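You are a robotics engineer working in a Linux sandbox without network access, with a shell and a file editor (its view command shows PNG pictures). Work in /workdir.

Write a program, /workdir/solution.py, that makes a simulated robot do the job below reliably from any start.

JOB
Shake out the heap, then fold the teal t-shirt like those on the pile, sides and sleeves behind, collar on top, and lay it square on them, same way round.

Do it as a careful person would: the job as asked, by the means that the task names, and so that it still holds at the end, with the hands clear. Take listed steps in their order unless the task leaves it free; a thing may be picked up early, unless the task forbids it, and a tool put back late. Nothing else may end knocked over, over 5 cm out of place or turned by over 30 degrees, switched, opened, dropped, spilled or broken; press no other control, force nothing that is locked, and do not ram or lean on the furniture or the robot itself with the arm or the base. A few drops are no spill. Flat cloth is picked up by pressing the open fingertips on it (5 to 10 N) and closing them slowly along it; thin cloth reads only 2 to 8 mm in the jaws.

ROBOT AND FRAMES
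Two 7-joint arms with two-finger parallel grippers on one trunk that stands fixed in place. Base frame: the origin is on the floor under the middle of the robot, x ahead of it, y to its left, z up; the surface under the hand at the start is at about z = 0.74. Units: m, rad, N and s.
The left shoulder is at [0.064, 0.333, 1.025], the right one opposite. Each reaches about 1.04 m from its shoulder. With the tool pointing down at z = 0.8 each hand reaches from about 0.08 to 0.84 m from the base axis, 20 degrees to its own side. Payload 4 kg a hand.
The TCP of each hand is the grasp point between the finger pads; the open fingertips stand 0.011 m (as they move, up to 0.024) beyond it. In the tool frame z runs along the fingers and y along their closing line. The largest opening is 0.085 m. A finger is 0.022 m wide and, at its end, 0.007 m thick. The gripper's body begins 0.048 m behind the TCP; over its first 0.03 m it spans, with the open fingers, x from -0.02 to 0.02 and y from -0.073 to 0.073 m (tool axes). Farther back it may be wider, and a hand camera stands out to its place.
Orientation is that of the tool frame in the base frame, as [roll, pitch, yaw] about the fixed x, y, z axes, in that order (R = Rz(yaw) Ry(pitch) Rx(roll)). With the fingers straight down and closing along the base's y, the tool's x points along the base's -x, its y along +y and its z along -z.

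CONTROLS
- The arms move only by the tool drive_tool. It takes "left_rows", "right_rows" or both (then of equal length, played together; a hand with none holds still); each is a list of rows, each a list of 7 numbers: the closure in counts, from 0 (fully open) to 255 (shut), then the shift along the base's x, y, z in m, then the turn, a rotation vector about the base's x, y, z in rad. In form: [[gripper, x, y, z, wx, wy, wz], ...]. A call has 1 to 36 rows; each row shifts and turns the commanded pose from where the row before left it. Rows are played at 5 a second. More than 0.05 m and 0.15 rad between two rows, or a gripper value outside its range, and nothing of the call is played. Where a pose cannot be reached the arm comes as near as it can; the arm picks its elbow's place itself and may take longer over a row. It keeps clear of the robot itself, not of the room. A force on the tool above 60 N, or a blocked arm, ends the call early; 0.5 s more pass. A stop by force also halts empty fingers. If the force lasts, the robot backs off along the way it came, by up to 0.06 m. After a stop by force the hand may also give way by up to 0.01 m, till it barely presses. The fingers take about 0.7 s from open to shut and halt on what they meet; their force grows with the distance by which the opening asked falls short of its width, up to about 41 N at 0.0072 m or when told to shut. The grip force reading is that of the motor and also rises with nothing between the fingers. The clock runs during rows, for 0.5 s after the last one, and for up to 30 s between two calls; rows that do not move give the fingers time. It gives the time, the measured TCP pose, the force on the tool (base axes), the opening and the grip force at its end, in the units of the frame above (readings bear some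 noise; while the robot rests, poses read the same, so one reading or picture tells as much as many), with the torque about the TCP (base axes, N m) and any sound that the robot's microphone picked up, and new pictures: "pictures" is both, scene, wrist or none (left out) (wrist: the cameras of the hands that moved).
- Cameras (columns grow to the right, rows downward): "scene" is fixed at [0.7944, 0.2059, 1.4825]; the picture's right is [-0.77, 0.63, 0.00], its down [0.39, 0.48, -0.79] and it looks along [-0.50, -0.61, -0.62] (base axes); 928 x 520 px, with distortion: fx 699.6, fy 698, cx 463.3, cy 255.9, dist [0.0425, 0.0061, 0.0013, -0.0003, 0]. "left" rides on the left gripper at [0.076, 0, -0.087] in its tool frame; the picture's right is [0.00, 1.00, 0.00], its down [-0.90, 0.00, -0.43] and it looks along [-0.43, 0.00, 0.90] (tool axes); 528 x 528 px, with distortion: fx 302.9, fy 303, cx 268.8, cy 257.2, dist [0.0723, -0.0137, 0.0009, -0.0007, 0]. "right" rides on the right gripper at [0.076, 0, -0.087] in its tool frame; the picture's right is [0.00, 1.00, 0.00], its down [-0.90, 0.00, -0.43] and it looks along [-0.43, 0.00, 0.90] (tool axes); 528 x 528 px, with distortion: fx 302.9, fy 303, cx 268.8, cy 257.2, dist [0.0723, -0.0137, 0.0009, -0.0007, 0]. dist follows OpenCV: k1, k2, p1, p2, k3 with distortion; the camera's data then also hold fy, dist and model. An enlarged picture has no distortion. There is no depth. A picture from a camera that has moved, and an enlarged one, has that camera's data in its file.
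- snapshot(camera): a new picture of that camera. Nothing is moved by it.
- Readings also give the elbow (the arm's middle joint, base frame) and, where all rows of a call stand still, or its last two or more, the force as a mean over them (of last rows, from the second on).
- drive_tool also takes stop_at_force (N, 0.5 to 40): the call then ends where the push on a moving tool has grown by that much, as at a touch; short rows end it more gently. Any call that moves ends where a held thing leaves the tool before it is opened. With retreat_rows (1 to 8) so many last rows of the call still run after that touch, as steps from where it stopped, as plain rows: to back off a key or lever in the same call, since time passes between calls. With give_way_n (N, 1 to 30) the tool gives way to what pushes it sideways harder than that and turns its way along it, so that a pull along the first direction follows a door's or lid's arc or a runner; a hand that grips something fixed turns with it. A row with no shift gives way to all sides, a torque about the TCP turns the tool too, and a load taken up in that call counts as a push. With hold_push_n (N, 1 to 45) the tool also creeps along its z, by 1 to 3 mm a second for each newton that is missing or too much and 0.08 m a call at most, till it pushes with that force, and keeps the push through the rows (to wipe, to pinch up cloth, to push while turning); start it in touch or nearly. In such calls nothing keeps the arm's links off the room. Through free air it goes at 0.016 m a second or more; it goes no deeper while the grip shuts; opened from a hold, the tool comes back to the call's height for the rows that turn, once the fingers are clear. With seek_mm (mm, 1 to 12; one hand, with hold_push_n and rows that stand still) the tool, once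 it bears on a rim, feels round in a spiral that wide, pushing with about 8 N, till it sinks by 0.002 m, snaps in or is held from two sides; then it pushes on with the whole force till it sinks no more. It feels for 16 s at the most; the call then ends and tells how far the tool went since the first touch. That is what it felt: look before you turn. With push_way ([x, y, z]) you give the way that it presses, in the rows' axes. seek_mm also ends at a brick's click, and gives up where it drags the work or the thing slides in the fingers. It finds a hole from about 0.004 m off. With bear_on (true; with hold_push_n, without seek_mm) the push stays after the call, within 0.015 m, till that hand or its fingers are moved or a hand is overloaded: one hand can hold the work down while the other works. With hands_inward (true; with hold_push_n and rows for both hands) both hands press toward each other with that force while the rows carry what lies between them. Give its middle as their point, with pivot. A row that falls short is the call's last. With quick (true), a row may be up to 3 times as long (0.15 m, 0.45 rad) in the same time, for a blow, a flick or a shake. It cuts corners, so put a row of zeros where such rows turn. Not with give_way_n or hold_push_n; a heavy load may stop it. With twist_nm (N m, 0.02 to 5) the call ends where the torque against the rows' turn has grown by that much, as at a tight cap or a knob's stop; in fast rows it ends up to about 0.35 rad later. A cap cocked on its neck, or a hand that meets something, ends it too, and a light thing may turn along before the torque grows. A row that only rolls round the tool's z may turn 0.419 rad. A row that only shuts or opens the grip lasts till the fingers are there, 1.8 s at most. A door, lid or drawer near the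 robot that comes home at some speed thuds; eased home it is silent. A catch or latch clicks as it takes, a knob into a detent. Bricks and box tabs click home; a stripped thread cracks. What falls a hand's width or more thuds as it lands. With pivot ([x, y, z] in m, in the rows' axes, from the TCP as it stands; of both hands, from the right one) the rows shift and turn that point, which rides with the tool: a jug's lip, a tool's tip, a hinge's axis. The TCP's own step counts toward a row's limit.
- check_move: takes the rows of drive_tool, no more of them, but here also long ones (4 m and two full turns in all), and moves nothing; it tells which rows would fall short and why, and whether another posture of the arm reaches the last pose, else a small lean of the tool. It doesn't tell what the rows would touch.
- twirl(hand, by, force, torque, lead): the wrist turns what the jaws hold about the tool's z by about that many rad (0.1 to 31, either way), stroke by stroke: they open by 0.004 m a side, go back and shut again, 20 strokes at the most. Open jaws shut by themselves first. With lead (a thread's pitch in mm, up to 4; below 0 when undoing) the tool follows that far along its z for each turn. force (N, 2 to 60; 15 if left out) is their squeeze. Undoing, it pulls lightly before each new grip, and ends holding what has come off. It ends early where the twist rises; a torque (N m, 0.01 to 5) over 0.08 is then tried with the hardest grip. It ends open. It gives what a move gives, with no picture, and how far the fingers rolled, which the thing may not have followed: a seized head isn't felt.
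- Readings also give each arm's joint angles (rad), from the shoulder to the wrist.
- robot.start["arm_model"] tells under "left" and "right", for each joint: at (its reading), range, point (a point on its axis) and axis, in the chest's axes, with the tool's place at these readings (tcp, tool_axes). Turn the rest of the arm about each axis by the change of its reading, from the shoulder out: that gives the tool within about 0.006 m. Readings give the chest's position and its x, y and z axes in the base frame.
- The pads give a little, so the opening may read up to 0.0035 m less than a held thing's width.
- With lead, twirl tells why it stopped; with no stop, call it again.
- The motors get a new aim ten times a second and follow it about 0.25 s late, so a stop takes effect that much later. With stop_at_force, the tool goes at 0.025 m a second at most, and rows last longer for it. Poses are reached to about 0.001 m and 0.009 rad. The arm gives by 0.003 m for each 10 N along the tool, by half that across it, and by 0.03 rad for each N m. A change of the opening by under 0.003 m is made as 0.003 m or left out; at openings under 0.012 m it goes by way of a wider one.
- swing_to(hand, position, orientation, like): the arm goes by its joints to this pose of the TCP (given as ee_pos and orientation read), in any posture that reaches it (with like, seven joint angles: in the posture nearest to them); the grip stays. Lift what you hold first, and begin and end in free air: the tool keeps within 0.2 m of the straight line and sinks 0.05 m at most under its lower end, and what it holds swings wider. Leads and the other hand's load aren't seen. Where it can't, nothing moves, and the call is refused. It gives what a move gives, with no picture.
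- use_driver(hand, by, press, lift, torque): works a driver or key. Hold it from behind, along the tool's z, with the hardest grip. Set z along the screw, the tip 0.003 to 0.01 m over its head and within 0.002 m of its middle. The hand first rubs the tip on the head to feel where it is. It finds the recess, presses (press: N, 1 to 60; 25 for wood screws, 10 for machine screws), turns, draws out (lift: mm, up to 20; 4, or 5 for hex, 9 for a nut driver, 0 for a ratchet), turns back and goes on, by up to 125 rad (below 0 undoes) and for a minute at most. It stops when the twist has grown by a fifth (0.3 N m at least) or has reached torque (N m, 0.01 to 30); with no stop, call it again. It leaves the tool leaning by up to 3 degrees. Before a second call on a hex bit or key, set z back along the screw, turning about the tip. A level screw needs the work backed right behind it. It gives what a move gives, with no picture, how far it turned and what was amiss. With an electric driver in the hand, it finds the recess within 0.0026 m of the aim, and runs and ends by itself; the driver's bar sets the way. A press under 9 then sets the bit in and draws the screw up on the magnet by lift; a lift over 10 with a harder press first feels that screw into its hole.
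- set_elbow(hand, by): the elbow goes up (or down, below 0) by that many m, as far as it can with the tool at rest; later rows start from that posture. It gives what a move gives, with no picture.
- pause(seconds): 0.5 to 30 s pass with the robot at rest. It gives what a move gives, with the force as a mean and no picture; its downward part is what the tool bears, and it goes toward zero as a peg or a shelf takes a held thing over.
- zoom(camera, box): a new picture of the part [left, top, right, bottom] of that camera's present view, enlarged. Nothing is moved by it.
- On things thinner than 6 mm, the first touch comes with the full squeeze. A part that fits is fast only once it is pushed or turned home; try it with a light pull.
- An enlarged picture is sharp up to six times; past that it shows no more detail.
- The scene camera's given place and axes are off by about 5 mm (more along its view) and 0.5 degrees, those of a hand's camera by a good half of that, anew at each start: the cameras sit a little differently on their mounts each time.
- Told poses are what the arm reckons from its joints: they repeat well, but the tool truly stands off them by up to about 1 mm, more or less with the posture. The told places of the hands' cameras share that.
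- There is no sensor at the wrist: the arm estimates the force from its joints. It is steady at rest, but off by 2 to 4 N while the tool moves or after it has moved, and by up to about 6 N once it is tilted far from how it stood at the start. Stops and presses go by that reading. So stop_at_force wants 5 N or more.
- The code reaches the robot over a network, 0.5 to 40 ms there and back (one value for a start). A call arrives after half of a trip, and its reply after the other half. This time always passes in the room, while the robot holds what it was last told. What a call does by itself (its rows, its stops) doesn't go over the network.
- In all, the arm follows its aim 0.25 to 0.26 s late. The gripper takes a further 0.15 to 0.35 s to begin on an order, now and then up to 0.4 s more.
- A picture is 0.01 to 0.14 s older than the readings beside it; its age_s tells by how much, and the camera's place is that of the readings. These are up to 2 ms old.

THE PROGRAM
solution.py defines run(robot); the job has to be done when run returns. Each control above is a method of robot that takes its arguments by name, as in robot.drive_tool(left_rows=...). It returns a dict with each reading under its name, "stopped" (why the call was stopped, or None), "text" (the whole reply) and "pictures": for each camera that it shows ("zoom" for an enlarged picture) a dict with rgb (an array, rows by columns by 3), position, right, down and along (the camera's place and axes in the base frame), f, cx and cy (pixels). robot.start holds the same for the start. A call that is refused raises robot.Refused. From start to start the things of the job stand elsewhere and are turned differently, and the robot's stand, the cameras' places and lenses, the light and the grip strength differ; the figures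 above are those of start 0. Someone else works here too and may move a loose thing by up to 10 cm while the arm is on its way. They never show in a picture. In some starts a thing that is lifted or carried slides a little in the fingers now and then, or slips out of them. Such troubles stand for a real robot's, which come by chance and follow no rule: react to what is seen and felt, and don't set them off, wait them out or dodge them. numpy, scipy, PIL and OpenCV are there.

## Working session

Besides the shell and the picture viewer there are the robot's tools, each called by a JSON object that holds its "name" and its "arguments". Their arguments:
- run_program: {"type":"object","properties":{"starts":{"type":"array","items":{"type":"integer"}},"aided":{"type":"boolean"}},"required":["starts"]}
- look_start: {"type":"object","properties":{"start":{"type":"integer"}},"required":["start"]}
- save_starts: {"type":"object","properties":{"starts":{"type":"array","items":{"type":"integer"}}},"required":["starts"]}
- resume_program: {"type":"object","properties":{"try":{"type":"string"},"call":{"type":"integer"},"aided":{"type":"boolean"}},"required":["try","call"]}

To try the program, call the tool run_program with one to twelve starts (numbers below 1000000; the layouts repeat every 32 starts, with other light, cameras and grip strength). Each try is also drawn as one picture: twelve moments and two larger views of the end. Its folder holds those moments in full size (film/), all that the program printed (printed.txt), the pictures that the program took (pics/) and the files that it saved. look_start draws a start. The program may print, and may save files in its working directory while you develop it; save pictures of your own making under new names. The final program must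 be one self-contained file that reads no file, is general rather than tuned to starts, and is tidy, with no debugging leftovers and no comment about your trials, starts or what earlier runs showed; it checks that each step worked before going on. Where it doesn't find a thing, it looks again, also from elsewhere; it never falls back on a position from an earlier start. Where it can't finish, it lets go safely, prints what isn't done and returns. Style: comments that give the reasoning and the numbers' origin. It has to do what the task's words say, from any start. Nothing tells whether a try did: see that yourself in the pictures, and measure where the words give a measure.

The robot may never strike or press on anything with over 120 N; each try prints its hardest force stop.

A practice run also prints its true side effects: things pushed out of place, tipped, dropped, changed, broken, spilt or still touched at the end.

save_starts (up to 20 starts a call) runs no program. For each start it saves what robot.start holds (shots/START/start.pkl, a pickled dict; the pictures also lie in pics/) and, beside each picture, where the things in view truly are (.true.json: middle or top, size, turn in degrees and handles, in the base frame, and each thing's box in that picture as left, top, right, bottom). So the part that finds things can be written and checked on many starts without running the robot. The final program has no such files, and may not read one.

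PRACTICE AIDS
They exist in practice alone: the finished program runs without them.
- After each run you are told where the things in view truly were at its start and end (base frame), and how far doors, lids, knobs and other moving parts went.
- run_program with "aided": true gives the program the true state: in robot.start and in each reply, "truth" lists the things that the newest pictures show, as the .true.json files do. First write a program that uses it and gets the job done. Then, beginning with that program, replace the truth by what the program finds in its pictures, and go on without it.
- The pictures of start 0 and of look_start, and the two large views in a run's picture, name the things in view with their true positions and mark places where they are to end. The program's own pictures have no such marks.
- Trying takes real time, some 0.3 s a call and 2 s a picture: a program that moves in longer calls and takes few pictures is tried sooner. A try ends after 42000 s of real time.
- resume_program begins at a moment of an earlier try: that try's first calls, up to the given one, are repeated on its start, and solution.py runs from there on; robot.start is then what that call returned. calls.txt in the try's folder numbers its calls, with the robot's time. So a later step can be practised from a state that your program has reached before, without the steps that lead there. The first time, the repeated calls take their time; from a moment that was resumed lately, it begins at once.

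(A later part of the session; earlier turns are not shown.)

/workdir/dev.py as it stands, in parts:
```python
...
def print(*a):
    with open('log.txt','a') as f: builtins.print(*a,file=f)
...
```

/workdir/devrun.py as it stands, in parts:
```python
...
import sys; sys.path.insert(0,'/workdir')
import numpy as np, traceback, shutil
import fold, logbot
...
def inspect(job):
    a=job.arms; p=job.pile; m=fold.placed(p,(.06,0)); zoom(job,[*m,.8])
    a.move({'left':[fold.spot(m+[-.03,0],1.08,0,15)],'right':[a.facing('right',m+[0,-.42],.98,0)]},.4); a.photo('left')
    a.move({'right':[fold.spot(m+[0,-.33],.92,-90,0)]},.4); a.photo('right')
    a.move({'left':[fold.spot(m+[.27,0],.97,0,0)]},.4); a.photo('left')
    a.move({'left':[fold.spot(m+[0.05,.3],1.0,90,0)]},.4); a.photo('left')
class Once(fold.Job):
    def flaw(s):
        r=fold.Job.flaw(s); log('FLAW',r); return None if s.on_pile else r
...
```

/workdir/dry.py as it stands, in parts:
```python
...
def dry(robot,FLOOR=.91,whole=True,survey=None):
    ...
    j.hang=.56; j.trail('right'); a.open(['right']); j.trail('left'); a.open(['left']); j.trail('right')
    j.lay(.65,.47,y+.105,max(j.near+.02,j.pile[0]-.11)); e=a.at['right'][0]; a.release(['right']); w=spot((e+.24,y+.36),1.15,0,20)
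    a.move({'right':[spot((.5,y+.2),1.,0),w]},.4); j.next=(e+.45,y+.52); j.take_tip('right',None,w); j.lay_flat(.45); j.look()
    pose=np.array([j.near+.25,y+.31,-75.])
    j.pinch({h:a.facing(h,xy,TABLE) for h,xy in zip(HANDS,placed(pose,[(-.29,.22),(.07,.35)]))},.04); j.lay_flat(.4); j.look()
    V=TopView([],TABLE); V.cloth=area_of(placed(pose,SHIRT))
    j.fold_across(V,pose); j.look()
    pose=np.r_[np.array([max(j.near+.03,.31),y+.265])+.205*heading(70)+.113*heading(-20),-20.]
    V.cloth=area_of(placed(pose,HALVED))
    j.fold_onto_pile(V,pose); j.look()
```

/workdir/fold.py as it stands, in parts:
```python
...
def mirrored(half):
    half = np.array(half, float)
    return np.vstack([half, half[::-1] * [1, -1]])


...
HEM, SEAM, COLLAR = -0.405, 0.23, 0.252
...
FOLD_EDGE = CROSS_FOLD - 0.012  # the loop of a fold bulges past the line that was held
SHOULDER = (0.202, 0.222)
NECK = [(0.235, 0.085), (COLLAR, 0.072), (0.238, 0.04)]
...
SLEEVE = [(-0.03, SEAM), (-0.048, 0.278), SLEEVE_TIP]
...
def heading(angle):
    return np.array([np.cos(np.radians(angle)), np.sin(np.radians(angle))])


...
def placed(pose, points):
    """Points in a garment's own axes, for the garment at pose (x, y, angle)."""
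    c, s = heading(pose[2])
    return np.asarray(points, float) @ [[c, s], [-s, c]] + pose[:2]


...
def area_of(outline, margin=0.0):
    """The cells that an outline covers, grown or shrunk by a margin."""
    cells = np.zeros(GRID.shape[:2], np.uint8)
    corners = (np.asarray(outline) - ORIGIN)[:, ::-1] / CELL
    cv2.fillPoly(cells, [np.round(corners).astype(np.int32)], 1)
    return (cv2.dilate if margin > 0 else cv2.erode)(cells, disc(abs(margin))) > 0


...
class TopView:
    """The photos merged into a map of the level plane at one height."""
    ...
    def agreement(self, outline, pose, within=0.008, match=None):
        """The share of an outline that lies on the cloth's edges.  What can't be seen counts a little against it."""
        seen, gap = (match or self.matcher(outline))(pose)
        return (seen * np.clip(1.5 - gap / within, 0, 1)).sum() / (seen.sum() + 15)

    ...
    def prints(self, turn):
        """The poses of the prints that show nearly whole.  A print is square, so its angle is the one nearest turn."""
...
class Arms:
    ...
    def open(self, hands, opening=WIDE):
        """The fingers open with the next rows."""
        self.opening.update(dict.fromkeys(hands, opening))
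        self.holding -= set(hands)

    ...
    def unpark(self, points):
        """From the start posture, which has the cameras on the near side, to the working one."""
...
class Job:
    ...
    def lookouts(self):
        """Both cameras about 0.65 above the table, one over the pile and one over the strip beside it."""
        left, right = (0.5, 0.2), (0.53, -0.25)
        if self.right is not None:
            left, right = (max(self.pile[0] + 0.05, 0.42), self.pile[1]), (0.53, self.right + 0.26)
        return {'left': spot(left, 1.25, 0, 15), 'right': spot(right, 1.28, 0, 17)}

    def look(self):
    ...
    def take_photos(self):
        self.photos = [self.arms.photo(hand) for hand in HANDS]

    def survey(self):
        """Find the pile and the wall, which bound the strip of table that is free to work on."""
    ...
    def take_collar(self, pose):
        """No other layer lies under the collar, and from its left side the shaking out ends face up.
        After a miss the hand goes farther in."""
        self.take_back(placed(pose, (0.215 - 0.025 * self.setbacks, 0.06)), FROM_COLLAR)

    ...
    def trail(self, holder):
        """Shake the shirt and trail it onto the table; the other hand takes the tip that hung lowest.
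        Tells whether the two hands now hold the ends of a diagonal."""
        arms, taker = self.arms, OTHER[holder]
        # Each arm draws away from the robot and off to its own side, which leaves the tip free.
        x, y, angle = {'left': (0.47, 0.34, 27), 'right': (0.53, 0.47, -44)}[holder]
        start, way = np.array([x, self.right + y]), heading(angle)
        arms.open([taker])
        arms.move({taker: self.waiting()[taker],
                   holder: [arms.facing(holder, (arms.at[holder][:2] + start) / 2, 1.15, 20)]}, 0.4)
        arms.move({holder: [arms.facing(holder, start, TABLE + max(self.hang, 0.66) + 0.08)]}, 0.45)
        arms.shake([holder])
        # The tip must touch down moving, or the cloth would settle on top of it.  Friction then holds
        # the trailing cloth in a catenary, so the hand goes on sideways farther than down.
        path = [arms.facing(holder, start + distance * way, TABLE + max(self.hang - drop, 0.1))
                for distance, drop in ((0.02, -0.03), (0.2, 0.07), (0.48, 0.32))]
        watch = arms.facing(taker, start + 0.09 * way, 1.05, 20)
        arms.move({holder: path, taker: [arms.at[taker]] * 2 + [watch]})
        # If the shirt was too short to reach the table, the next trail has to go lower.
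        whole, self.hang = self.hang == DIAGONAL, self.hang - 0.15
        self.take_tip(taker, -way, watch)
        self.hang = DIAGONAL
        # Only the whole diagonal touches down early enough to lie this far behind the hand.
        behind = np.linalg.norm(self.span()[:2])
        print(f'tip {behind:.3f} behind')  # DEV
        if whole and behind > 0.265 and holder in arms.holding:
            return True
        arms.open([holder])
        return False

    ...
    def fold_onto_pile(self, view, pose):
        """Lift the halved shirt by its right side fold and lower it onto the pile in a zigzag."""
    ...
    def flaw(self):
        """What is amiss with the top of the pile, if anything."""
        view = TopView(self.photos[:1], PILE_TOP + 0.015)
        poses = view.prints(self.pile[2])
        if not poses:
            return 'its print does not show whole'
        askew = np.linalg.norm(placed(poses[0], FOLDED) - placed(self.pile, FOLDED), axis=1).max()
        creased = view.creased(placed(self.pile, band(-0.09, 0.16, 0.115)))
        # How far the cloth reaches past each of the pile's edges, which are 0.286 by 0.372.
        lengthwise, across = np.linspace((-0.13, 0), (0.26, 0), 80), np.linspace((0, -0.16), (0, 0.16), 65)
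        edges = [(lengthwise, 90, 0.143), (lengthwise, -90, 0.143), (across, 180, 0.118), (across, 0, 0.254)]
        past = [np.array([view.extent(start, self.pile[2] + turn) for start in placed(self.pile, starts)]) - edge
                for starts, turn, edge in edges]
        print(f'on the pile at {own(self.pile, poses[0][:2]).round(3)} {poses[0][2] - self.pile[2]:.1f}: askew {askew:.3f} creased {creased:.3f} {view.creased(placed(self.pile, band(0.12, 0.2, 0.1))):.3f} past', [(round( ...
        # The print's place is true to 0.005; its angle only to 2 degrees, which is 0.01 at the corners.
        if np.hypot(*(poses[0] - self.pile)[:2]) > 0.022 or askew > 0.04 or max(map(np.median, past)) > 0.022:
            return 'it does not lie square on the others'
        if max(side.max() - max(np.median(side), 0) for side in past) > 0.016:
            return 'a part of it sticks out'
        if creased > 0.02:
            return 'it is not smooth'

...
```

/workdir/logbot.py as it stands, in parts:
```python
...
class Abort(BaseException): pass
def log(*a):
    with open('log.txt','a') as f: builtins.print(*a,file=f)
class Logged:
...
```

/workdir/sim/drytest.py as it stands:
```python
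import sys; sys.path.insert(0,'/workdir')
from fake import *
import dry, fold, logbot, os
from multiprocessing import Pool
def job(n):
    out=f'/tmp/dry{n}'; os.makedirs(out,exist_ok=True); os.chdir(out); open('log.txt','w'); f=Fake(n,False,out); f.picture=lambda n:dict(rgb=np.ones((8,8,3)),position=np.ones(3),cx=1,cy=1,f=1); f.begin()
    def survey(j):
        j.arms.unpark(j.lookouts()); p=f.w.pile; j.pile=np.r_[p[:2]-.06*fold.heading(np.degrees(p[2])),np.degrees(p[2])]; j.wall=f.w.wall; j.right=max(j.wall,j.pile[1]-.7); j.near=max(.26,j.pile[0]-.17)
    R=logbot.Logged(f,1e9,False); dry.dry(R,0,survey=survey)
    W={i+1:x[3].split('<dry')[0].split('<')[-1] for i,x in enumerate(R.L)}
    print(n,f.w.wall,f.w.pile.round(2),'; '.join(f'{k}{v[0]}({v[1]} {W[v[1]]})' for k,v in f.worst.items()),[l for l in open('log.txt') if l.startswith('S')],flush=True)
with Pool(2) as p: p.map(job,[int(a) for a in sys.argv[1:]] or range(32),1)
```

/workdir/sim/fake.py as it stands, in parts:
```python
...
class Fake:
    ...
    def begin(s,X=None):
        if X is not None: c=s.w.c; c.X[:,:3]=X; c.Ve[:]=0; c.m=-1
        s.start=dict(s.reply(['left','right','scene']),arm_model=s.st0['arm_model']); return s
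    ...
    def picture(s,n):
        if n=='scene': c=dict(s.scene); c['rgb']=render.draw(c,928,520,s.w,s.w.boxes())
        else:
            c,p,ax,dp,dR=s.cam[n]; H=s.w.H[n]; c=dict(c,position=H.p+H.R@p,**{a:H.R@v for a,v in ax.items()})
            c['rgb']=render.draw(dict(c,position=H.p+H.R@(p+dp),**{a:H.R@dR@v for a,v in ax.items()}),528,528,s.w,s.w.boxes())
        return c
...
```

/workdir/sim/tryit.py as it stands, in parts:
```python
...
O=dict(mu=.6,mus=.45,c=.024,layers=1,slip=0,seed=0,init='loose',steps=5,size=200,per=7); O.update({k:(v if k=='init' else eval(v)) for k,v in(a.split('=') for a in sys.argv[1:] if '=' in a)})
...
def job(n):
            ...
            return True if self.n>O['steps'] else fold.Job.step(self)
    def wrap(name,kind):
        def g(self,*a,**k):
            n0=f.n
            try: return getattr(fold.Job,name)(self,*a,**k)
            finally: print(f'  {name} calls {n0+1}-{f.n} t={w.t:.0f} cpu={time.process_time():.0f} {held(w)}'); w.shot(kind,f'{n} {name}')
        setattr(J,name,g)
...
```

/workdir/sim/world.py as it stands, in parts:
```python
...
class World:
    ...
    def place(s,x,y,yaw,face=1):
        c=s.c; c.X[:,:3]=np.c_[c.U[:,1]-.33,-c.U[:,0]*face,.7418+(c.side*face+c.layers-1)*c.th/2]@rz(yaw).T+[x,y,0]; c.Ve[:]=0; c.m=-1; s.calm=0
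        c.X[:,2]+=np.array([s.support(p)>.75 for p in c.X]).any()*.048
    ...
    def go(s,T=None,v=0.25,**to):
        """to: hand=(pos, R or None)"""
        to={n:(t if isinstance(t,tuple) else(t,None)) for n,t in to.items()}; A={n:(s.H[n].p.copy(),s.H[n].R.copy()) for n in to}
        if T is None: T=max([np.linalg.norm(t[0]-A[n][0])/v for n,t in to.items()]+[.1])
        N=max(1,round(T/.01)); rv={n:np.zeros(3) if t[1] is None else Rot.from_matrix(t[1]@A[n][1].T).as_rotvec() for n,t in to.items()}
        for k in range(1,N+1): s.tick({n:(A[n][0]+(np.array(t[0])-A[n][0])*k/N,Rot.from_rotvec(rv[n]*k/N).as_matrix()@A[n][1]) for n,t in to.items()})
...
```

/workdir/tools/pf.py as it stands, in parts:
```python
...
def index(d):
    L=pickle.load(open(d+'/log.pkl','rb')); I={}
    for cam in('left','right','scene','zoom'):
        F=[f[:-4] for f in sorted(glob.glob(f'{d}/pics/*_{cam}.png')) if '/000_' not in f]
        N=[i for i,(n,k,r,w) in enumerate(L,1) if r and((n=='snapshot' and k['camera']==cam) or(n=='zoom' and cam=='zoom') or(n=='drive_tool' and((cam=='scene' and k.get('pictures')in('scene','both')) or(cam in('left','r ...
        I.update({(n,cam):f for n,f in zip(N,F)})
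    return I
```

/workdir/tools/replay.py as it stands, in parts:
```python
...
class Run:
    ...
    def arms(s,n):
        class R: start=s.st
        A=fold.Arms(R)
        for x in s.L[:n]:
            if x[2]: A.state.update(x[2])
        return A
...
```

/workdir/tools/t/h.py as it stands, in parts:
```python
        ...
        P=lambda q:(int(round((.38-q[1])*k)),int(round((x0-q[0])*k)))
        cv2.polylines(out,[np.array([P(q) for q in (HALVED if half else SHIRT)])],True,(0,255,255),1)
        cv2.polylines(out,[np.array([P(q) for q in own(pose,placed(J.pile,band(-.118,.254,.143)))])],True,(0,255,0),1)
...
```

```bash
cd /workdir; python - <<'E'
s=open('fold.py').read()
a='''        # How far the cloth reaches past each of the pile's edges, which are 0.286 by 0.372.
        lengthwise, across = np.linspace((-0.13, 0), (0.26, 0), 80), np.linspace((0, -0.16), (0, 0.16), 65)
        edges = [(lengthwise, 90, 0.143), (lengthwise, -90, 0.143), (across, 180, 0.118), (across, 0, 0.254)]
'''
b='''        # How far the cloth reaches past each of the pile's four edges, as those show from above.
        lengthwise, across = np.linspace((-0.13, 0), (0.26, 0), 80), np.linspace((0, -0.16), (0, 0.16), 65)
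        edges = [(lengthwise, 90, 0.138), (lengthwise, -90, 0.138), (across, 180, 0.109), (across, 0, COLLAR)]
'''
assert a in s; s=s.replace(a,b); open('fold.py','w').write(s)
s=open('dry.py').read()
s=s.replace("V.cloth=area_of(placed(pose,HALVED))","V.cloth=area_of(placed(pose,mirrored([(FOLD_EDGE,SEAM),*SLEEVE,SHOULDER,*NECK])))")
s=s.replace("j.fold_onto_pile(V,pose); j.look()","j.take_collar(pose); j.trail('right'); j.look(); j.fold_onto_pile(V,pose); j.look(); j.take_collar(j.pile); j.trail('right')")
open('dry.py','w').write(s)
s=open('tools/replay.py').read()
E
sed -i 's/(HALVED if half else SHIRT)/(mirrored([(FOLD_EDGE,SEAM),*SLEEVE,SHOULDER,*NECK]) if half else SHIRT)/' /tmp/h.py; cp /tmp/{c,d,e,f,g,h,i,j,k,l,dur,rows}.py tools/t/
cd sim; timeout 570 python drytest.py 2>&1 | cut -c1-420
```

```text
0 -0.6 [ 0.44  0.11 -0.19] right joint step 0.51(23 trail) []
1 -0.703 [0.44 0.06 0.02] right joint step 0.47(23 trail); left q2 -0.35(90 fold_onto_pile) []
2 -0.54 [0.49 0.16 0.19] right joint step 0.53(23 trail); 60 N stop0(51 pinch); left q2 -0.37(91 fold_onto_pile) ['SETBACK the force on the tool passed its limit at 60 N\n', 'SHORT left [  0.647   0.107   0.784 -21.225   0.   ] [  0.647   0.107   0.74  -21.225   0.   ]\n', 'SHORT right [ 0.866 -0.207  0.755  8.582  0.   ] [ 0.866 -0.207  0.74   8.582  0.   ]\n']
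3 -0.537 [ 0.42  0.21 -0.02] left joint step 0.47(22 trail); right joint step 0.46(23 trail); left q2 -0.47(90 fold_onto_pile) []
4 -0.585 [ 0.41  0.21 -0.12] left joint step 0.46(22 trail); left q2 -0.47(90 fold_onto_pile) []
5 -0.6 [0.47 0.2  0.02] left joint step 0.46(22 trail); right joint step 0.49(23 trail); 60 N stop0(51 pinch) ['SETBACK the force on the tool passed its limit at 60 N\n', 'SHORT left [  0.647   0.149   0.784 -17.581   0.   ] [  0.647   0.149   0.74  -17.581   0.   ]\n', 'SHORT right [ 0.866 -0.165  0.755 11.931  0.   ] [ 0.866 -0.165  0.74  11.931  0.   ]\n']
6 -0.545 [ 0.46  0.18 -0.14] right joint step 0.52(23 trail) []
7 -0.535 [ 0.48  0.23 -0.02] left joint step 0.45(22 trail); 60 N stop0(51 pinch) ['SETBACK the force on the tool passed its limit at 60 N\n', 'SHORT left [  0.647   0.178   0.784 -14.9     0.   ] [  0.647   0.178   0.74  -14.9     0.   ]\n', 'SHORT right [ 0.866 -0.136  0.755 13.411  0.   ] [ 0.866 -0.136  0.74  13.411  0.   ]\n']
8 -0.597 [0.42 0.09 0.07] right joint step 0.76(1 unpark); left q2 -0.48(90 fold_onto_pile) []
9 -0.5 [0.43 0.26 0.05] left q2 -0.48(90 fold_onto_pile) []
10 -0.497 [0.52 0.26 0.05] 60 N stop0(51 pinch) ['SETBACK the force on the tool passed its limit at 60 N\n', 'SHORT left [  0.682   0.207   0.784 -11.555   0.   ] [  0.683   0.207   0.74  -11.555   0.   ]\n', 'SHORT right [ 0.901 -0.107  0.755 15.188  0.   ] [ 0.901 -0.107  0.74  15.188  0.   ]\n']
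11 -0.49 [0.42 0.2  0.1 ] left joint step 0.45(22 trail); right joint step 0.46(23 trail); right elbow wall 0.11(45 lay_flat); left q2 -0.53(90 fold_onto_pile) []
12 -0.535 [ 0.48  0.16 -0.09] right joint step 0.53(23 trail); 60 N stop0(51 pinch) ['SETBACK the force on the tool passed its limit at 60 N\n', 'SHORT left [  0.647   0.112   0.784 -20.768   0.   ] [  0.647   0.112   0.74  -20.768   0.   ]\n', 'SHORT right [ 0.866 -0.202  0.755  9.003  0.   ] [ 0.866 -0.202  0.74   9.003  0.   ]\n']
13 -0.497 [0.47 0.26 0.05] 60 N stop0(51 pinch) ['SETBACK the force on the tool passed its limit at 60 N\n', 'SHORT left [  0.647   0.207   0.784 -12.252   0.   ] [  0.647   0.207   0.74  -12.252   0.   ]\n', 'SHORT right [ 0.866 -0.107  0.755 15.41   0.   ] [ 0.866 -0.107  0.74  15.41   0.   ]\n']
14 -0.6 [ 0.44  0.1  -0.12] right joint step 0.49(23 trail); left q2 -0.36(90 fold_onto_pile) []
15 -0.587 [ 0.43  0.17 -0.12] right joint step 0.54(23 trail); left q2 -0.41(90 fold_onto_pile) []
16 -0.502 [ 0.5   0.18 -0.12] right joint step 0.47(23 trail); 60 N stop0(51 pinch) ['SETBACK the force on the tool passed its limit at 60 N\n', 'SHORT left [  0.653   0.145   0.784 -17.807   0.   ] [  0.653   0.145   0.74  -17.807   0.   ]\n', 'SHORT right [ 0.871 -0.169  0.755 11.194  0.   ] [ 0.872 -0.169  0.74  11.194  0.   ]\n']
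17 -0.492 [0.47 0.27 0.05] 60 N stop0(51 pinch) ['SETBACK the force on the tool passed its limit at 60 N\n', 'SHORT left [  0.647   0.212   0.784 -11.775   0.   ] [  0.647   0.212   0.74  -11.775   0.   ]\n', 'SHORT right [ 0.866 -0.102  0.755 15.626  0.   ] [ 0.866 -0.102  0.74  15.626  0.   ]\n']
18 -0.6 [0.43 0.14 0.23] right joint step 0.51(23 trail); left q2 -0.51(90 fold_onto_pile) []
19 -0.49 [ 0.44  0.22 -0.1 ] left joint step 0.45(22 trail); left q2 -0.38(90 fold_onto_pile) []
20 -0.495 [ 0.52  0.2  -0.14] left joint step 0.46(22 trail); right joint step 0.5(23 trail); 60 N stop0(51 pinch) ['SETBACK the force on the tool passed its limit at 60 N\n', 'SHORT left [  0.678   0.155   0.784 -16.207   0.   ] [  0.678   0.155   0.74  -16.207   0.   ]\n', 'SHORT right [ 0.896 -0.159  0.755 11.84   0.   ] [ 0.897 -0.159  0.74  11.84   0.   ]\n']
21 -0.603 [ 0.42  0.13 -0.03] right joint step 0.51(23 trail); left q2 -0.45(90 fold_onto_pile) []
22 -0.593 [ 0.42  0.07 -0.03] right joint step 0.5(23 trail); left q2 -0.41(90 fold_onto_pile) []
23 -0.49 [0.43 0.27 0.05] left q2 -0.47(90 fold_onto_pile) []
24 -0.5 [ 0.49  0.28 -0.31] right joint step 0.46(9 trail); 60 N stop0(51 pinch) ['SETBACK the force on the tool passed its limit at 60 N\n', 'SHORT left [ 0.651  0.245  0.784 -8.671  0.   ] [ 0.651  0.245  0.74  -8.671  0.   ]\n', 'SHORT right [ 0.87  -0.07   0.755 17.762  0.   ] [ 0.87  -0.069  0.74  17.762  0.   ]\n']
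25 -0.487 [0.43 0.27 0.05] left q2 -0.47(90 fold_onto_pile) []
26 -0.54 [ 0.49  0.19 -0.14] left joint step 0.46(22 trail); right joint step 0.48(23 trail); 60 N stop0(51 pinch) ['SETBACK the force on the tool passed its limit at 60 N\n', 'SHORT left [  0.647   0.147   0.784 -17.705   0.   ] [  0.647   0.147   0.74  -17.705   0.   ]\n', 'SHORT right [ 0.866 -0.167  0.755 11.427  0.   ] [ 0.866 -0.167  0.74  11.427  0.   ]\n']
27 -0.5 [0.41 0.28 0.02] left q2 -0.51(90 fold_onto_pile) []
28 -0.54 [ 0.48  0.29 -0.16] right joint step 0.47(9 trail); 60 N stop0(51 pinch) ['SETBACK the force on the tool passed its limit at 60 N\n', 'SHORT left [ 0.647  0.247  0.784 -8.375  0.   ] [ 0.647  0.247  0.74  -8.375  0.   ]\n', 'SHORT right [ 0.866 -0.067  0.755 17.935  0.   ] [ 0.866 -0.067  0.74  17.935  0.   ]\n']
29 -0.5 [0.5  0.23 0.02] left joint step 0.46(22 trail); right joint step 0.48(23 trail); 60 N stop0(51 pinch) ['SETBACK the force on the tool passed its limit at 60 N\n', 'SHORT left [  0.652   0.172   0.784 -15.381   0.   ] [  0.652   0.172   0.74  -15.381   0.   ]\n', 'SHORT right [ 0.871 -0.142  0.755 13.237  0.   ] [ 0.871 -0.142  0.74  13.237  0.   ]\n']
30 -0.492 [0.42 0.26 0.17] left q2 -0.54(90 fold_onto_pile) []
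31 -0.482 [ 0.44  0.3  -0.1 ] right joint step 0.48(9 trail); left q2 -0.39(90 fold_onto_pile) []
```

```bash
cd /workdir; sed -i 's/TABLE + max(self.hang, 0.66) + 0.08)\]}, 0.45)/TABLE + max(self.hang, 0.66) + 0.08)]}, 0.4)/' fold.py
python - <<'E'
s=open('devrun.py').read()
i=s.index('class Once')
s=s[:i]+'''class Again(fold.Job):
    """inspects every finished fold, then folds again whatever the verdict"""
    def flaw(s):
        r=fold.Job.flaw(s); log('FLAW',r)
        if not s.on_pile: return r
        R=s.arms.robot; R.limit+=200; inspect(s)
        if time.time()-R.t0>R.limit-4500: raise logbot.Abort('no time for another')
        s.look(); return r or 'practice'
def run(robot,limit,**const):
    shutil.copy('/workdir/fold.py','fold_used.txt'); log('variant',const)
    for k,v in const.items(): assert hasattr(fold,k); setattr(fold,k,v)
    R=logbot.Logged(robot,limit); job=Again(R)
    try: job.run()
    except (Exception,logbot.Abort): log(traceback.format_exc())
'''
s=s.replace('import numpy as np, traceback, shutil','import numpy as np, traceback, shutil, time')
open('devrun.py','w').write(s)
E
cat > solution.py <<'E'
import sys; sys.path.insert(0,'/workdir')
import devrun
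def run(robot):
    devrun.run(robot,14000)
E
cd sim; timeout 570 python tryit.py steps=5 c=.024 mu=.9 mus=.7 init=up 4 10 2>&1 | cut -c1-260
```

```text
== 10 W-0.50 pile [0.52 0.26 0.05] t=13 box [-0.241 -0.691 -0.041] [0.462 0.002 0.005]
Traceback (most recent call last):
  File "/workdir/sim/tryit.py", line 36, in job
    try: J(logbot.Logged(f,1e9,False)).run()
         ~~~~~~~~~~~~~~~~~~~~~~~~~~~~~~~~~^^
  File "/workdir/fold.py", line 1084, in run
    self.survey()
    ~~~~~~~~~~~^^
  File "/workdir/fold.py", line 616, in survey
    raise LookupError('the pile of folded shirts was not found')
LookupError: the pile of folded shirts was not found

== 4 W-0.58 pile [ 0.41  0.21 -0.12] t=13 box [-0.162 -0.669 -0.041] [0.551 0.046 0.005]
Traceback (most recent call last):
  File "/workdir/sim/tryit.py", line 36, in job
    try: J(logbot.Logged(f,1e9,False)).run()
         ~~~~~~~~~~~~~~~~~~~~~~~~~~~~~~~~~^^
  File "/workdir/fold.py", line 1084, in run
    self.survey()
    ~~~~~~~~~~~^^
  File "/workdir/fold.py", line 616, in survey
    raise LookupError('the pile of folded shirts was not found')
LookupError: the pile of folded shirts was not found
```

```bash
cd /workdir/sim; timeout 570 python tryit.py steps=5 c=.024 mu=.9 mus=.7 init=up 0 1 2>&1 | cut -c1-260; wc -l ../fold.py
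```

```text
== 1 W-0.70 pile [0.44 0.06 0.02] t=13 box [-0.222 -0.689 -0.041] [0.476 0.01  0.005]
Traceback (most recent call last):
  File "/workdir/sim/tryit.py", line 36, in job
    try: J(logbot.Logged(f,1e9,False)).run()
         ~~~~~~~~~~~~~~~~~~~~~~~~~~~~~~~~~^^
  File "/workdir/fold.py", line 1084, in run
    self.survey()
    ~~~~~~~~~~~^^
  File "/workdir/fold.py", line 616, in survey
    raise LookupError('the pile of folded shirts was not found')
LookupError: the pile of folded shirts was not found

1105 ../fold.py
```

```bash
cd /workdir/sim; cat /tmp/fake0/log.txt | head; cat > /tmp/t.py <<'E'
import sys; sys.path.insert(0,'/workdir'); sys.path.insert(0,'/workdir/sim')
from fake import *
import fold
f=Fake(1,True,'/tmp',0,0,c=.024,mu=.9,mus=.7,layers=1,h=.0115); w=f.w
w.place(max(.26,w.pile[0]-.17)+.27,max(w.wall,w.pile[1]-.7)+.345,-np.radians(77),1); w.go(1.); f.begin()
J=fold.Job(f); J.arms.unpark(J.lookouts()); J.take_photos()
v=fold.TopView(J.photos,fold.PILE_TOP); print(v.prints(0))
for p in v.prints(0): print([round(v.agreement(fold.FOLDED,p+[0,0,t],.012),2) for t in(0,90,180,-90)])
cv2.imwrite('/workdir/v/a.png',np.hstack([p.picture['rgb'][...,::-1] for p in J.photos]))
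E
python /tmp/t.py
```

```text
spread at [  0.556  -0.306 -77.606]: seams [0.222 0.224] body 1.00 creased 0.000 sleeve 1.00 lenient False
collar [0.236 0.002] 0.84
  fold_across calls 20-24 t=30 cpu=7 r[0.2  0.29]±0.01
setback: no cloth in the left hand
  trail calls 25-30 t=40 cpu=17 r[0.2  0.29]±0.01
setback: the tip lies too close to the hand that holds the shirt
tip 0.390 behind
  trail calls 31-40 t=56 cpu=31 l[-0.35  0.48]±0.01 r[0.2  0.29]±0.01
tip 0.376 behind
  trail calls 41-50 t=72 cpu=47 l[-0.35  0.48]±0.01 r[0.22 0.02]±0.01
[array([0.37107559, 0.06001628, 3.15083425]), array([ 0.5609204 , -0.35905205, 12.8341726 ])]
[np.float64(0.5), np.float64(0.04), np.float64(0.2), np.float64(0.04)]
[np.float64(0.06), np.float64(0.0), np.float64(0.07), np.float64(0.23)]
```

View /workdir/v/a.png

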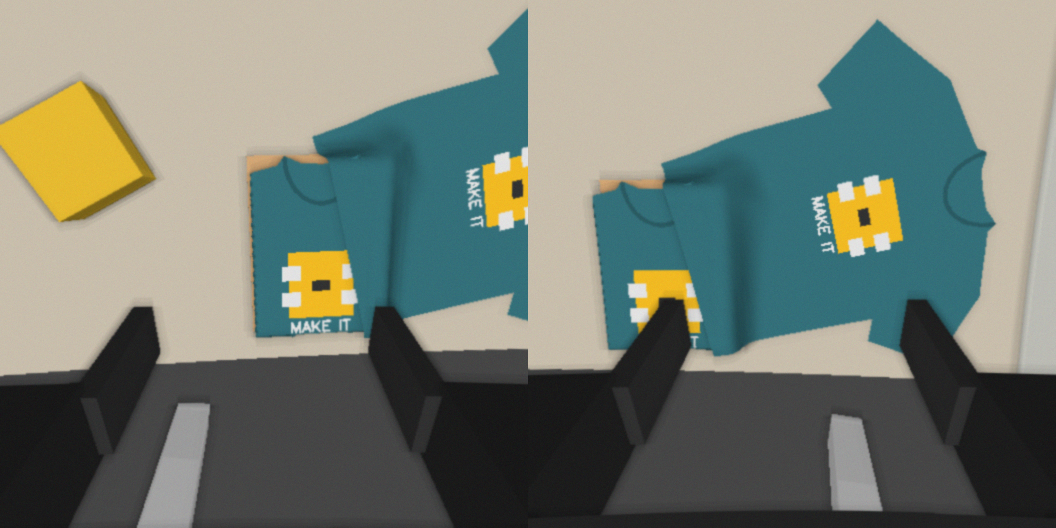

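```bash
cd /workdir/sim; python - <<'E'
s=open('tryit.py').read()
s=s.replace("""    def wrap(name,kind):""","""    def survey(j):
        j.arms.unpark(j.lookouts()); p=f.w.pile; j.pile=np.r_[p[:2]-.068*fold.heading(np.degrees(p[2])),np.degrees(p[2])]; j.wall=f.w.wall; j.right=max(j.wall,j.pile[1]-.7); j.near=max(.26,j.pile[0]-.17)
    if O['init'] in('up','down'): J.survey=survey
    def wrap(name,kind):""")
open('tryit.py','w').write(s)
E
timeout 570 python tryit.py steps=4 c=.024 mu=.9 mus=.7 init=up 4 10 2>&1 | cut -c1-260
```

```text
== 10 W-0.50 pile [0.52 0.26 0.05] t=71 box [-0.186 -0.15  -0.005] [0.168 0.146 0.032]
spread at [  0.64   -0.157 -77.54 ]: seams [0.225 0.226] body 1.00 creased 0.000 sleeve 1.00 lenient False
collar [0.238 0.001] 0.84
  fold_across calls 9-20 t=37 cpu=16 
collar [0.236 0.002] 0.84
halved at [ 4.8000e-01 -1.1000e-02 -1.8883e+01]: fold -0.096 seam 0.230 creased 0.000
  fold_onto_pile calls 26-36 t=63 cpu=40 
on the pile at [-0.011 -0.007] 0.7: askew 0.015 creased 0.004 0.080 past [(-1, 6), (8, 13), (-4, 6), (-18, -5)]
done
```

```bash
cd /workdir; cut -c1-200 /tmp/fake4/log.txt | head -40; tail -5 /tmp/fake4/calls.txt | cut -c1-200; pgrep -fa tryit | head -3
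```

```text
spread at [  0.547  -0.212 -77.2  ]: seams [0.225 0.224] body 1.00 creased 0.000 sleeve 0.99 lenient False
collar [0.236 0.002] 0.84
  fold_across calls 9-13 t=26 cpu=5 r[0.2 0.3]±0.01
setback: no cloth in the left hand
  trail calls 14-19 t=35 cpu=15 r[0.2 0.3]±0.01
setback: the tip lies too close to the hand that holds the shirt
tip 0.269 behind
  trail calls 20-29 t=51 cpu=32 l[-0.35  0.5 ]±0.00 r[0.2 0.3]±0.01
tip 0.446 behind
  trail calls 30-39 t=66 cpu=49 l[-0.35  0.5 ]±0.00 r[0.22 0.02]±0.01
  lay calls 40-44 t=75 cpu=58 l[-0.35  0.5 ]±0.00 r[0.22 0.02]±0.01
sleeve fit 1 [  0.38  -0.06 -49.46] agreement 0.34 off 0.030 overlap 0.71 ahead 0.051
sleeve fit -1 [ 0.45 -0.   43.65] agreement 0.82 off 0.000 overlap 0.98 ahead 0.123
  take_sleeve calls 45-56 t=90 cpu=66 r[0.35 0.49]±0.01
tip 0.409 behind
  trail calls 57-66 t=105 cpu=80 l[-0.22  0.02]±0.01 r[0.35 0.49]±0.01
  lay calls 67-71 t=115 cpu=88 l[-0.22  0.02]±0.01 r[0.35 0.49]±0.01
sleeve fit 1 [  0.45  -0.1  -42.11] agreement 0.74 off 0.018 overlap 0.97 ahead 0.122
sleeve fit -1 [ 0.51 -0.08 34.56] agreement 0.29 off 0.181 overlap 0.75 ahead 0.176
  take_sleeve calls 72-92 t=143 cpu=106 l[-0.22  0.02]±0.01
setback: no cloth in the right hand
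tip 0.462 behind
  trail calls 93-102 t=160 cpu=120 l[-0.22  0.02]±0.01 r[0.32 0.51]±0.01
  lay calls 103-107 t=169 cpu=129 l[-0.22  0.02]±0.01 r[0.32 0.51]±0.01
sleeve fit 1 [  0.42  -0.11 -46.51] agreement 0.84 off 0.005 overlap 0.98 ahead 0.090
sleeve fit -1 [ 4.10e-01 -5.00e-02  6.98e+01] agreement 0.21 off 0.059 overlap 0.81 ahead 0.084
  take_sleeve calls 108-128 t=198 cpu=148 l[-0.22  0.02]±0.01
setback: no cloth in the right hand
tip 0.462 behind
  trail calls 129-138 t=214 cpu=163 l[-0.22  0.02]±0.01 r[0.32 0.51]±0.03
  lay calls 139-143 t=223 cpu=173 l[-0.22  0.02]±0.01 r[0.32 0.51]±0.03
sleeve fit 1 [  0.42  -0.11 -48.13] agreement 0.84 off 0.005 overlap 0.98 ahead 0.085
sleeve fit -1 [ 4.200e-01 -5.000e-02  5.416e+01] agreement 0.17 off 0.127 overlap 0.80 ahead 0.086
  take_sleeve calls 144-164 t=252 cpu=191 l[-0.22  0.02]±0.01
setback: no cloth in the right hand
shirt at [  0.124  -0.816 -95.   ], body 0.00, face up True
  grasp calls 176-181 t=278 cpu=211 r[0.32 0.51]±0.02
tip 0.361 behind
  trail calls 182-191 t=294 cpu=229 l[-0.2   0.01]±0.01 r[0.32 0.51]±0.02
  lay calls 192-196 t=303 cpu=239 l[-0.2   0.01]±0.01 r[0.32 0.51]±0.02
    r [0.7302, 0.055, 0.7679] w 0.0 F [0, 0, np.float64(9.6)] q [0.35, 1.3, -0.66, 0.65, 0.73, 1.07, -0.26] e [0.44, -0.2, 1.14]
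#419 drive_tool[7] move<take_tip<take_sleeve<shake_out t=633.6 wall=568(+2) stop=None
    l [0.2805, 0.2761, 0.8258] w 0.0024 F [0, 0, 0] q [-0.16, 0.34, -0.49, 2.46, 0.37, 0.44, -0.47] e [0.2, 0.36, 1.42]
    r [0.5133, -0.1217, 1.1675] w 0.085 F [0, 0, 0] q [-0.19, 0.28, -0.87, 1.3, 0.3, 1.32, -0.65] e [0.17, -0.36, 1.43]
#420 snapshot[0] photo<take_tip<take_sleeve<shake_out t=633.6 wall=568(+0) stop=None
```

```bash
cd /workdir; cp fold.py v/fold_016.py; cat solution.py; python -c "import devrun"
```

```text
import sys; sys.path.insert(0,'/workdir')
import devrun
def run(robot):
    devrun.run(robot,14000)
```

{"name": "run_program", "arguments": {"starts": [96,97,98,99,103,105,106,107,116,120,123,127], "aided": true}}

```text
start 96: the program ran to its end; ended at 234 s after 123 calls; force stops 0; side effects: none; picture: runs/016_start96/film.png
truly, at the start (base frame, m): teal t-shirt middle [0.63, -0.384, 0.786], its own corners (two of the hem, then the upper outer ends) [[0.527, -0.354, 0.742], [0.56, -0.368, 0.741], [0.538, -0.436, 0.77], [0.537, -0.422, 0.744]], the middle of its top edge [0.69, -0.399, 0.819], 13% lying open; folded teal t-shirt middle [0.44, 0.113, 0.775], turned -101.0 degrees; folded teal t-shirt middle [0.454, 0.104, 0.755], turned -103.0 degrees; stock board middle [0.448, 0.107, 0.743], turned -102.0 degrees
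truly, at the end (base frame, m): teal t-shirt middle [0.4, 0.128, 0.798], its own corners (two of the hem, then the upper outer ends) [[0.507, 0.125, 0.79], [0.524, 0.048, 0.786], [0.478, 0.181, 0.795], [0.441, 0.056, 0.786]], the middle of its top edge [0.586, 0.082, 0.787], 29% lying open; yellow towel middle [0.611, 0.531, 0.762], its own corners [[0.663, 0.642, 0.747], [0.567, 0.63, 0.741], [0.55, 0.573, 0.749], [0.689, 0.439, 0.741]], 20% lying open; folded teal t-shirt middle [0.454, 0.104, 0.755], turned -103.0 degrees; folded teal t-shirt middle [0.421, 0.124, 0.775], turned -103.0 degrees; stock board middle [0.447, 0.107, 0.743], turned -102.0 degrees

start 97: the program ran to its end; ended at 231 s after 120 calls; force stops 0; side effects: none; picture: runs/016_start97/film.png
truly, at the start (base frame, m): teal t-shirt middle [0.611, -0.505, 0.786], its own corners (two of the hem, then the upper outer ends) [[0.504, -0.505, 0.742], [0.541, -0.509, 0.741], [0.539, -0.58, 0.77], [0.533, -0.567, 0.744]], the middle of its top edge [0.674, -0.501, 0.818], 13% lying open; folded teal t-shirt middle [0.444, 0.057, 0.775], turned -89.0 degrees; folded teal t-shirt middle [0.462, 0.05, 0.755], turned -92.0 degrees; stock board middle [0.452, 0.053, 0.743], turned -90.0 degrees
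truly, at the end (base frame, m): teal t-shirt middle [0.421, 0.065, 0.797], its own corners (two of the hem, then the upper outer ends) [[0.539, 0.086, 0.787], [0.569, 0.024, 0.787], [0.492, 0.128, 0.796], [0.452, 0.0, 0.786]], the middle of its top edge [0.603, 0.081, 0.787], 28% lying open; yellow towel middle [0.611, 0.431, 0.762], its own corners [[0.663, 0.542, 0.747], [0.567, 0.53, 0.741], [0.55, 0.473, 0.749], [0.689, 0.339, 0.741]], 20% lying open; folded teal t-shirt middle [0.444, 0.057, 0.775], turned -89.0 degrees; folded teal t-shirt middle [0.462, 0.05, 0.755], turned -92.0 degrees; stock board middle [0.452, 0.053, 0.743], turned -90.0 degrees

start 98: the program ran to its end; ended at 260 s after 135 calls; force stops 0; side effects: shop tee is still touched; picture: runs/016_start98/film.png
truly, at the start (base frame, m): teal t-shirt middle [0.628, -0.351, 0.786], its own corners (two of the hem, then the upper outer ends) [[0.546, -0.282, 0.742], [0.571, -0.309, 0.741], [0.524, -0.362, 0.77], [0.529, -0.348, 0.744]], the middle of its top edge [0.678, -0.389, 0.819], 12% lying open; folded teal t-shirt middle [0.487, 0.161, 0.775], turned -79.0 degrees; folded teal t-shirt middle [0.503, 0.163, 0.755], turned -81.0 degrees; stock board middle [0.496, 0.158, 0.743], turned -80.0 degrees
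truly, at the end (base frame, m): teal t-shirt middle [0.566, -0.186, 0.752], its own corners (two of the hem, then the upper outer ends) [[0.648, -0.032, 0.742], [0.307, 0.061, 0.753], [0.257, -0.394, 0.758], [0.926, -0.263, 0.741]], the middle of its top edge [0.598, -0.432, 0.742], 77% lying open; stock board middle [0.496, 0.159, 0.743], turned -80.0 degrees; folded teal t-shirt middle [0.503, 0.164, 0.755], turned -81.0 degrees; folded teal t-shirt middle [0.487, 0.161, 0.775], turned -79.0 degrees

start 99: the program ran to its end; ended at 192 s after 103 calls; force stops 0; side effects: none; picture: runs/016_start99/film.png
truly, at the start (base frame, m): teal t-shirt middle [0.615, -0.325, 0.786], its own corners (two of the hem, then the upper outer ends) [[0.515, -0.286, 0.742], [0.548, -0.303, 0.741], [0.52, -0.368, 0.77], [0.52, -0.354, 0.744]], the middle of its top edge [0.674, -0.345, 0.818], 13% lying open; folded teal t-shirt middle [0.422, 0.207, 0.775], turned -91.0 degrees; folded teal t-shirt middle [0.439, 0.198, 0.755], turned -94.0 degrees; stock board middle [0.43, 0.203, 0.743], turned -92.0 degrees
truly, at the end (base frame, m): teal t-shirt middle [0.399, 0.217, 0.799], its own corners (two of the hem, then the upper outer ends) [[0.508, 0.241, 0.787], [0.538, 0.198, 0.787], [0.456, 0.286, 0.805], [0.463, 0.173, 0.786]], the middle of its top edge [0.582, 0.218, 0.787], 27% lying open; yellow towel middle [0.611, 0.581, 0.762], its own corners [[0.663, 0.692, 0.747], [0.567, 0.68, 0.741], [0.55, 0.623, 0.749], [0.689, 0.489, 0.741]], 20% lying open; folded teal t-shirt middle [0.422, 0.207, 0.775], turned -91.0 degrees; folded teal t-shirt middle [0.439, 0.198, 0.755], turned -94.0 degrees; stock board middle [0.43, 0.203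, 0.743], turned -92.0 degrees

start 103: the program ran to its end; ended at 246 s after 129 calls; force stops 0; side effects: shop tee is still touched; picture: runs/016_start103/film.png
truly, at the start (base frame, m): teal t-shirt middle [0.619, -0.316, 0.786], its own corners (two of the hem, then the upper outer ends) [[0.515, -0.289, 0.742], [0.549, -0.302, 0.741], [0.529, -0.37, 0.77], [0.527, -0.356, 0.744]], the middle of its top edge [0.68, -0.329, 0.819], 12% lying open; folded teal t-shirt middle [0.476, 0.23, 0.775], turned -91.0 degrees; folded teal t-shirt middle [0.493, 0.22, 0.755], turned -94.0 degrees; stock board middle [0.484, 0.225, 0.743], turned -92.0 degrees
truly, at the end (base frame, m): teal t-shirt middle [0.725, -0.099, 0.878], its own corners (two of the hem, then the upper outer ends) [[0.55, 0.207, 0.787], [0.75, 0.172, 1.116], [0.849, -0.268, 1.104], [0.472, -0.239, 0.755]], the middle of its top edge [0.819, -0.36, 0.778], 45% lying open

start 105: the program ran to its end; ended at 198 s after 108 calls; force stops 0; side effects: none; picture: runs/016_start105/film.png
truly, at the start (base frame, m): teal t-shirt middle [0.582, -0.271, 0.786], its own corners (two of the hem, then the upper outer ends) [[0.476, -0.255, 0.742], [0.511, -0.265, 0.741], [0.499, -0.334, 0.77], [0.495, -0.321, 0.744]], the middle of its top edge [0.644, -0.277, 0.819], 12% lying open
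truly, at the end (base frame, m): teal t-shirt middle [0.407, 0.342, 0.797], its own corners (two of the hem, then the upper outer ends) [[0.532, 0.372, 0.787], [0.558, 0.307, 0.787], [0.461, 0.406, 0.795], [0.463, 0.278, 0.786]], the middle of its top edge [0.586, 0.359, 0.787], 28% lying open; yellow towel middle [0.611, 0.631, 0.762], its own corners [[0.663, 0.742, 0.747], [0.567, 0.73, 0.741], [0.55, 0.673, 0.749], [0.689, 0.539, 0.741]], 20% lying open; folded teal t-shirt middle [0.428, 0.338, 0.775], turned -85.0 degrees; folded teal t-shirt middle [0.444, 0.337, 0.755], turned -88.0 degrees; stock board middle [0.436, 0.334, 0.743], turned -86.0 degrees

start 106: the program ran to its end; ended at 235 s after 132 calls; force stops 0; side effects: shop tee is still touched; picture: runs/016_start106/film.png
truly, at the start (base frame, m): teal t-shirt middle [0.69, -0.271, 0.786], its own corners (two of the hem, then the upper outer ends) [[0.609, -0.201, 0.742], [0.634, -0.228, 0.741], [0.586, -0.28, 0.77], [0.591, -0.266, 0.744]], the middle of its top edge [0.74, -0.309, 0.819], 12% lying open; folded teal t-shirt middle [0.544, 0.301, 0.775], turned -92.0 degrees; folded teal t-shirt middle [0.561, 0.29, 0.755], turned -94.0 degrees
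truly, at the end (base frame, m): teal t-shirt middle [0.512, 0.086, 0.847], its own corners (two of the hem, then the upper outer ends) [[0.741, -0.027, 0.742], [0.592, 0.345, 0.787], [0.657, 0.296, 0.787], [0.453, -0.108, 1.157]], the middle of its top edge [0.602, -0.055, 0.823], 41% lying open; folded teal t-shirt middle [0.544, 0.301, 0.775], turned -92.0 degrees; folded teal t-shirt middle [0.561, 0.29, 0.755], turned -94.0 degrees; stock board middle [0.552, 0.297, 0.743], turned -93.0 degrees

start 107: the program ran to its end; ended at 256 s after 131 calls; force stops 0; side effects: shop tee is still touched; picture: runs/016_start107/film.png
truly, at the start (base frame, m): teal t-shirt middle [0.636, -0.307, 0.786], its own corners (two of the hem, then the upper outer ends) [[0.529, -0.297, 0.742], [0.565, -0.305, 0.741], [0.556, -0.375, 0.77], [0.552, -0.362, 0.744]], the middle of its top edge [0.698, -0.31, 0.819], 12% lying open; folded teal t-shirt middle [0.423, 0.196, 0.775], turned -84.0 degrees; folded teal t-shirt middle [0.44, 0.196, 0.755], turned -86.0 degrees; stock board middle [0.432, 0.193, 0.743], turned -85.0 degrees
truly, at the end (base frame, m): teal t-shirt middle [0.95, -0.133, 1.138], its own corners (two of the hem, then the upper outer ends) [[0.936, -0.092, 0.94], [0.998, -0.038, 1.329], [0.941, -0.338, 1.394], [0.954, -0.097, 0.76]], the middle of its top edge [0.936, -0.36, 1.027], 7% lying open

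start 116: the program ran to its end; ended at 238 s after 126 calls; force stops 0; side effects: shop tee is still touched; picture: runs/016_start116/film.png
truly, at the start (base frame, m): teal t-shirt middle [0.619, -0.295, 0.786], its own corners (two of the hem, then the upper outer ends) [[0.546, -0.216, 0.742], [0.568, -0.246, 0.741], [0.515, -0.292, 0.77], [0.521, -0.279, 0.744]], the middle of its top edge [0.664, -0.339, 0.818], 13% lying open; folded teal t-shirt middle [0.52, 0.2, 0.775], turned -98.0 degrees; folded teal t-shirt middle [0.535, 0.188, 0.755], turned -100.0 degrees; stock board middle [0.527, 0.195, 0.743], turned -99.0 degrees
truly, at the end (base frame, m): teal t-shirt middle [0.548, -0.127, 0.751], its own corners (two of the hem, then the upper outer ends) [[0.638, 0.07, 0.789], [0.281, 0.106, 0.713], [0.268, -0.336, 0.717], [0.921, -0.169, 0.75]], the middle of its top edge [0.616, -0.382, 0.742], 72% lying open; stock board middle [0.527, 0.195, 0.743], turned -99.0 degrees; folded teal t-shirt middle [0.534, 0.188, 0.755], turned -100.0 degrees; folded teal t-shirt middle [0.519, 0.2, 0.775], turned -98.0 degrees

start 120: the program ran to its end; ended at 240 s after 130 calls; force stops 0; side effects: shop tee is still touched; picture: runs/016_start120/film.png
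truly, at the start (base frame, m): teal t-shirt middle [0.582, -0.292, 0.786], its own corners (two of the hem, then the upper outer ends) [[0.487, -0.242, 0.742], [0.517, -0.262, 0.741], [0.482, -0.324, 0.77], [0.484, -0.31, 0.744]], the middle of its top edge [0.638, -0.318, 0.819], 12% lying open; folded teal t-shirt middle [0.491, 0.279, 0.775], turned -108.0 degrees; folded teal t-shirt middle [0.502, 0.277, 0.755], turned -110.0 degrees; stock board middle [0.497, 0.273, 0.743], turned -109.0 degrees
truly, at the end (base frame, m): teal t-shirt middle [0.552, -0.044, 0.757], its own corners (two of the hem, then the upper outer ends) [[0.621, 0.065, 0.747], [0.291, 0.204, 0.791], [0.268, -0.264, 0.786], [0.933, -0.102, 0.743]], the middle of its top edge [0.618, -0.32, 0.742], 75% lying open; folded teal t-shirt middle [0.49, 0.279, 0.775], turned -108.0 degrees; folded teal t-shirt middle [0.502, 0.277, 0.755], turned -110.0 degrees; stock board middle [0.497, 0.273, 0.743], turned -109.0 degrees

start 123: the program ran to its end; ended at 250 s after 130 calls; force stops 0; side effects: shop tee is still touched; picture: runs/016_start123/film.png
truly, at the start (base frame, m): teal t-shirt middle [0.626, -0.295, 0.786], its own corners (two of the hem, then the upper outer ends) [[0.518, -0.289, 0.742], [0.555, -0.295, 0.741], [0.548, -0.366, 0.77], [0.543, -0.352, 0.744]], the middle of its top edge [0.688, -0.296, 0.818], 13% lying open
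truly, at the end (base frame, m): teal t-shirt middle [0.556, -0.09, 0.75], its own corners (two of the hem, then the upper outer ends) [[0.272, 0.193, 0.788], [0.635, 0.171, 0.741], [0.897, -0.164, 0.741], [0.262, -0.292, 0.752]], the middle of its top edge [0.604, -0.369, 0.742], 81% lying open; stock board middle [0.416, 0.271, 0.743], turned -91.0 degrees; folded teal t-shirt middle [0.425, 0.268, 0.755], turned -92.0 degrees; folded teal t-shirt middle [0.407, 0.275, 0.775], turned -89.0 degrees

start 127: the program ran to its end; ended at 264 s after 144 calls; force stops 0; side effects: shop tee is still touched; picture: runs/016_start127/film.png
truly, at the start (base frame, m): teal t-shirt middle [0.569, -0.274, 0.786], its own corners (two of the hem, then the upper outer ends) [[0.469, -0.236, 0.742], [0.501, -0.253, 0.741], [0.474, -0.318, 0.77], [0.474, -0.304, 0.744]], the middle of its top edge [0.629, -0.293, 0.818], 12% lying open
truly, at the end (base frame, m): teal t-shirt middle [0.512, -0.078, 0.749], its own corners (two of the hem, then the upper outer ends) [[0.574, 0.131, 0.754], [0.312, 0.138, 0.767], [0.261, -0.247, 0.746], [0.886, -0.128, 0.741]], the middle of its top edge [0.569, -0.342, 0.742], 71% lying open; folded teal t-shirt middle [0.45, 0.289, 0.755], turned -98.0 degrees; folded teal t-shirt middle [0.435, 0.303, 0.775], turned -96.0 degrees; stock board middle [0.442, 0.298, 0.743], turned -97.0 degrees
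```

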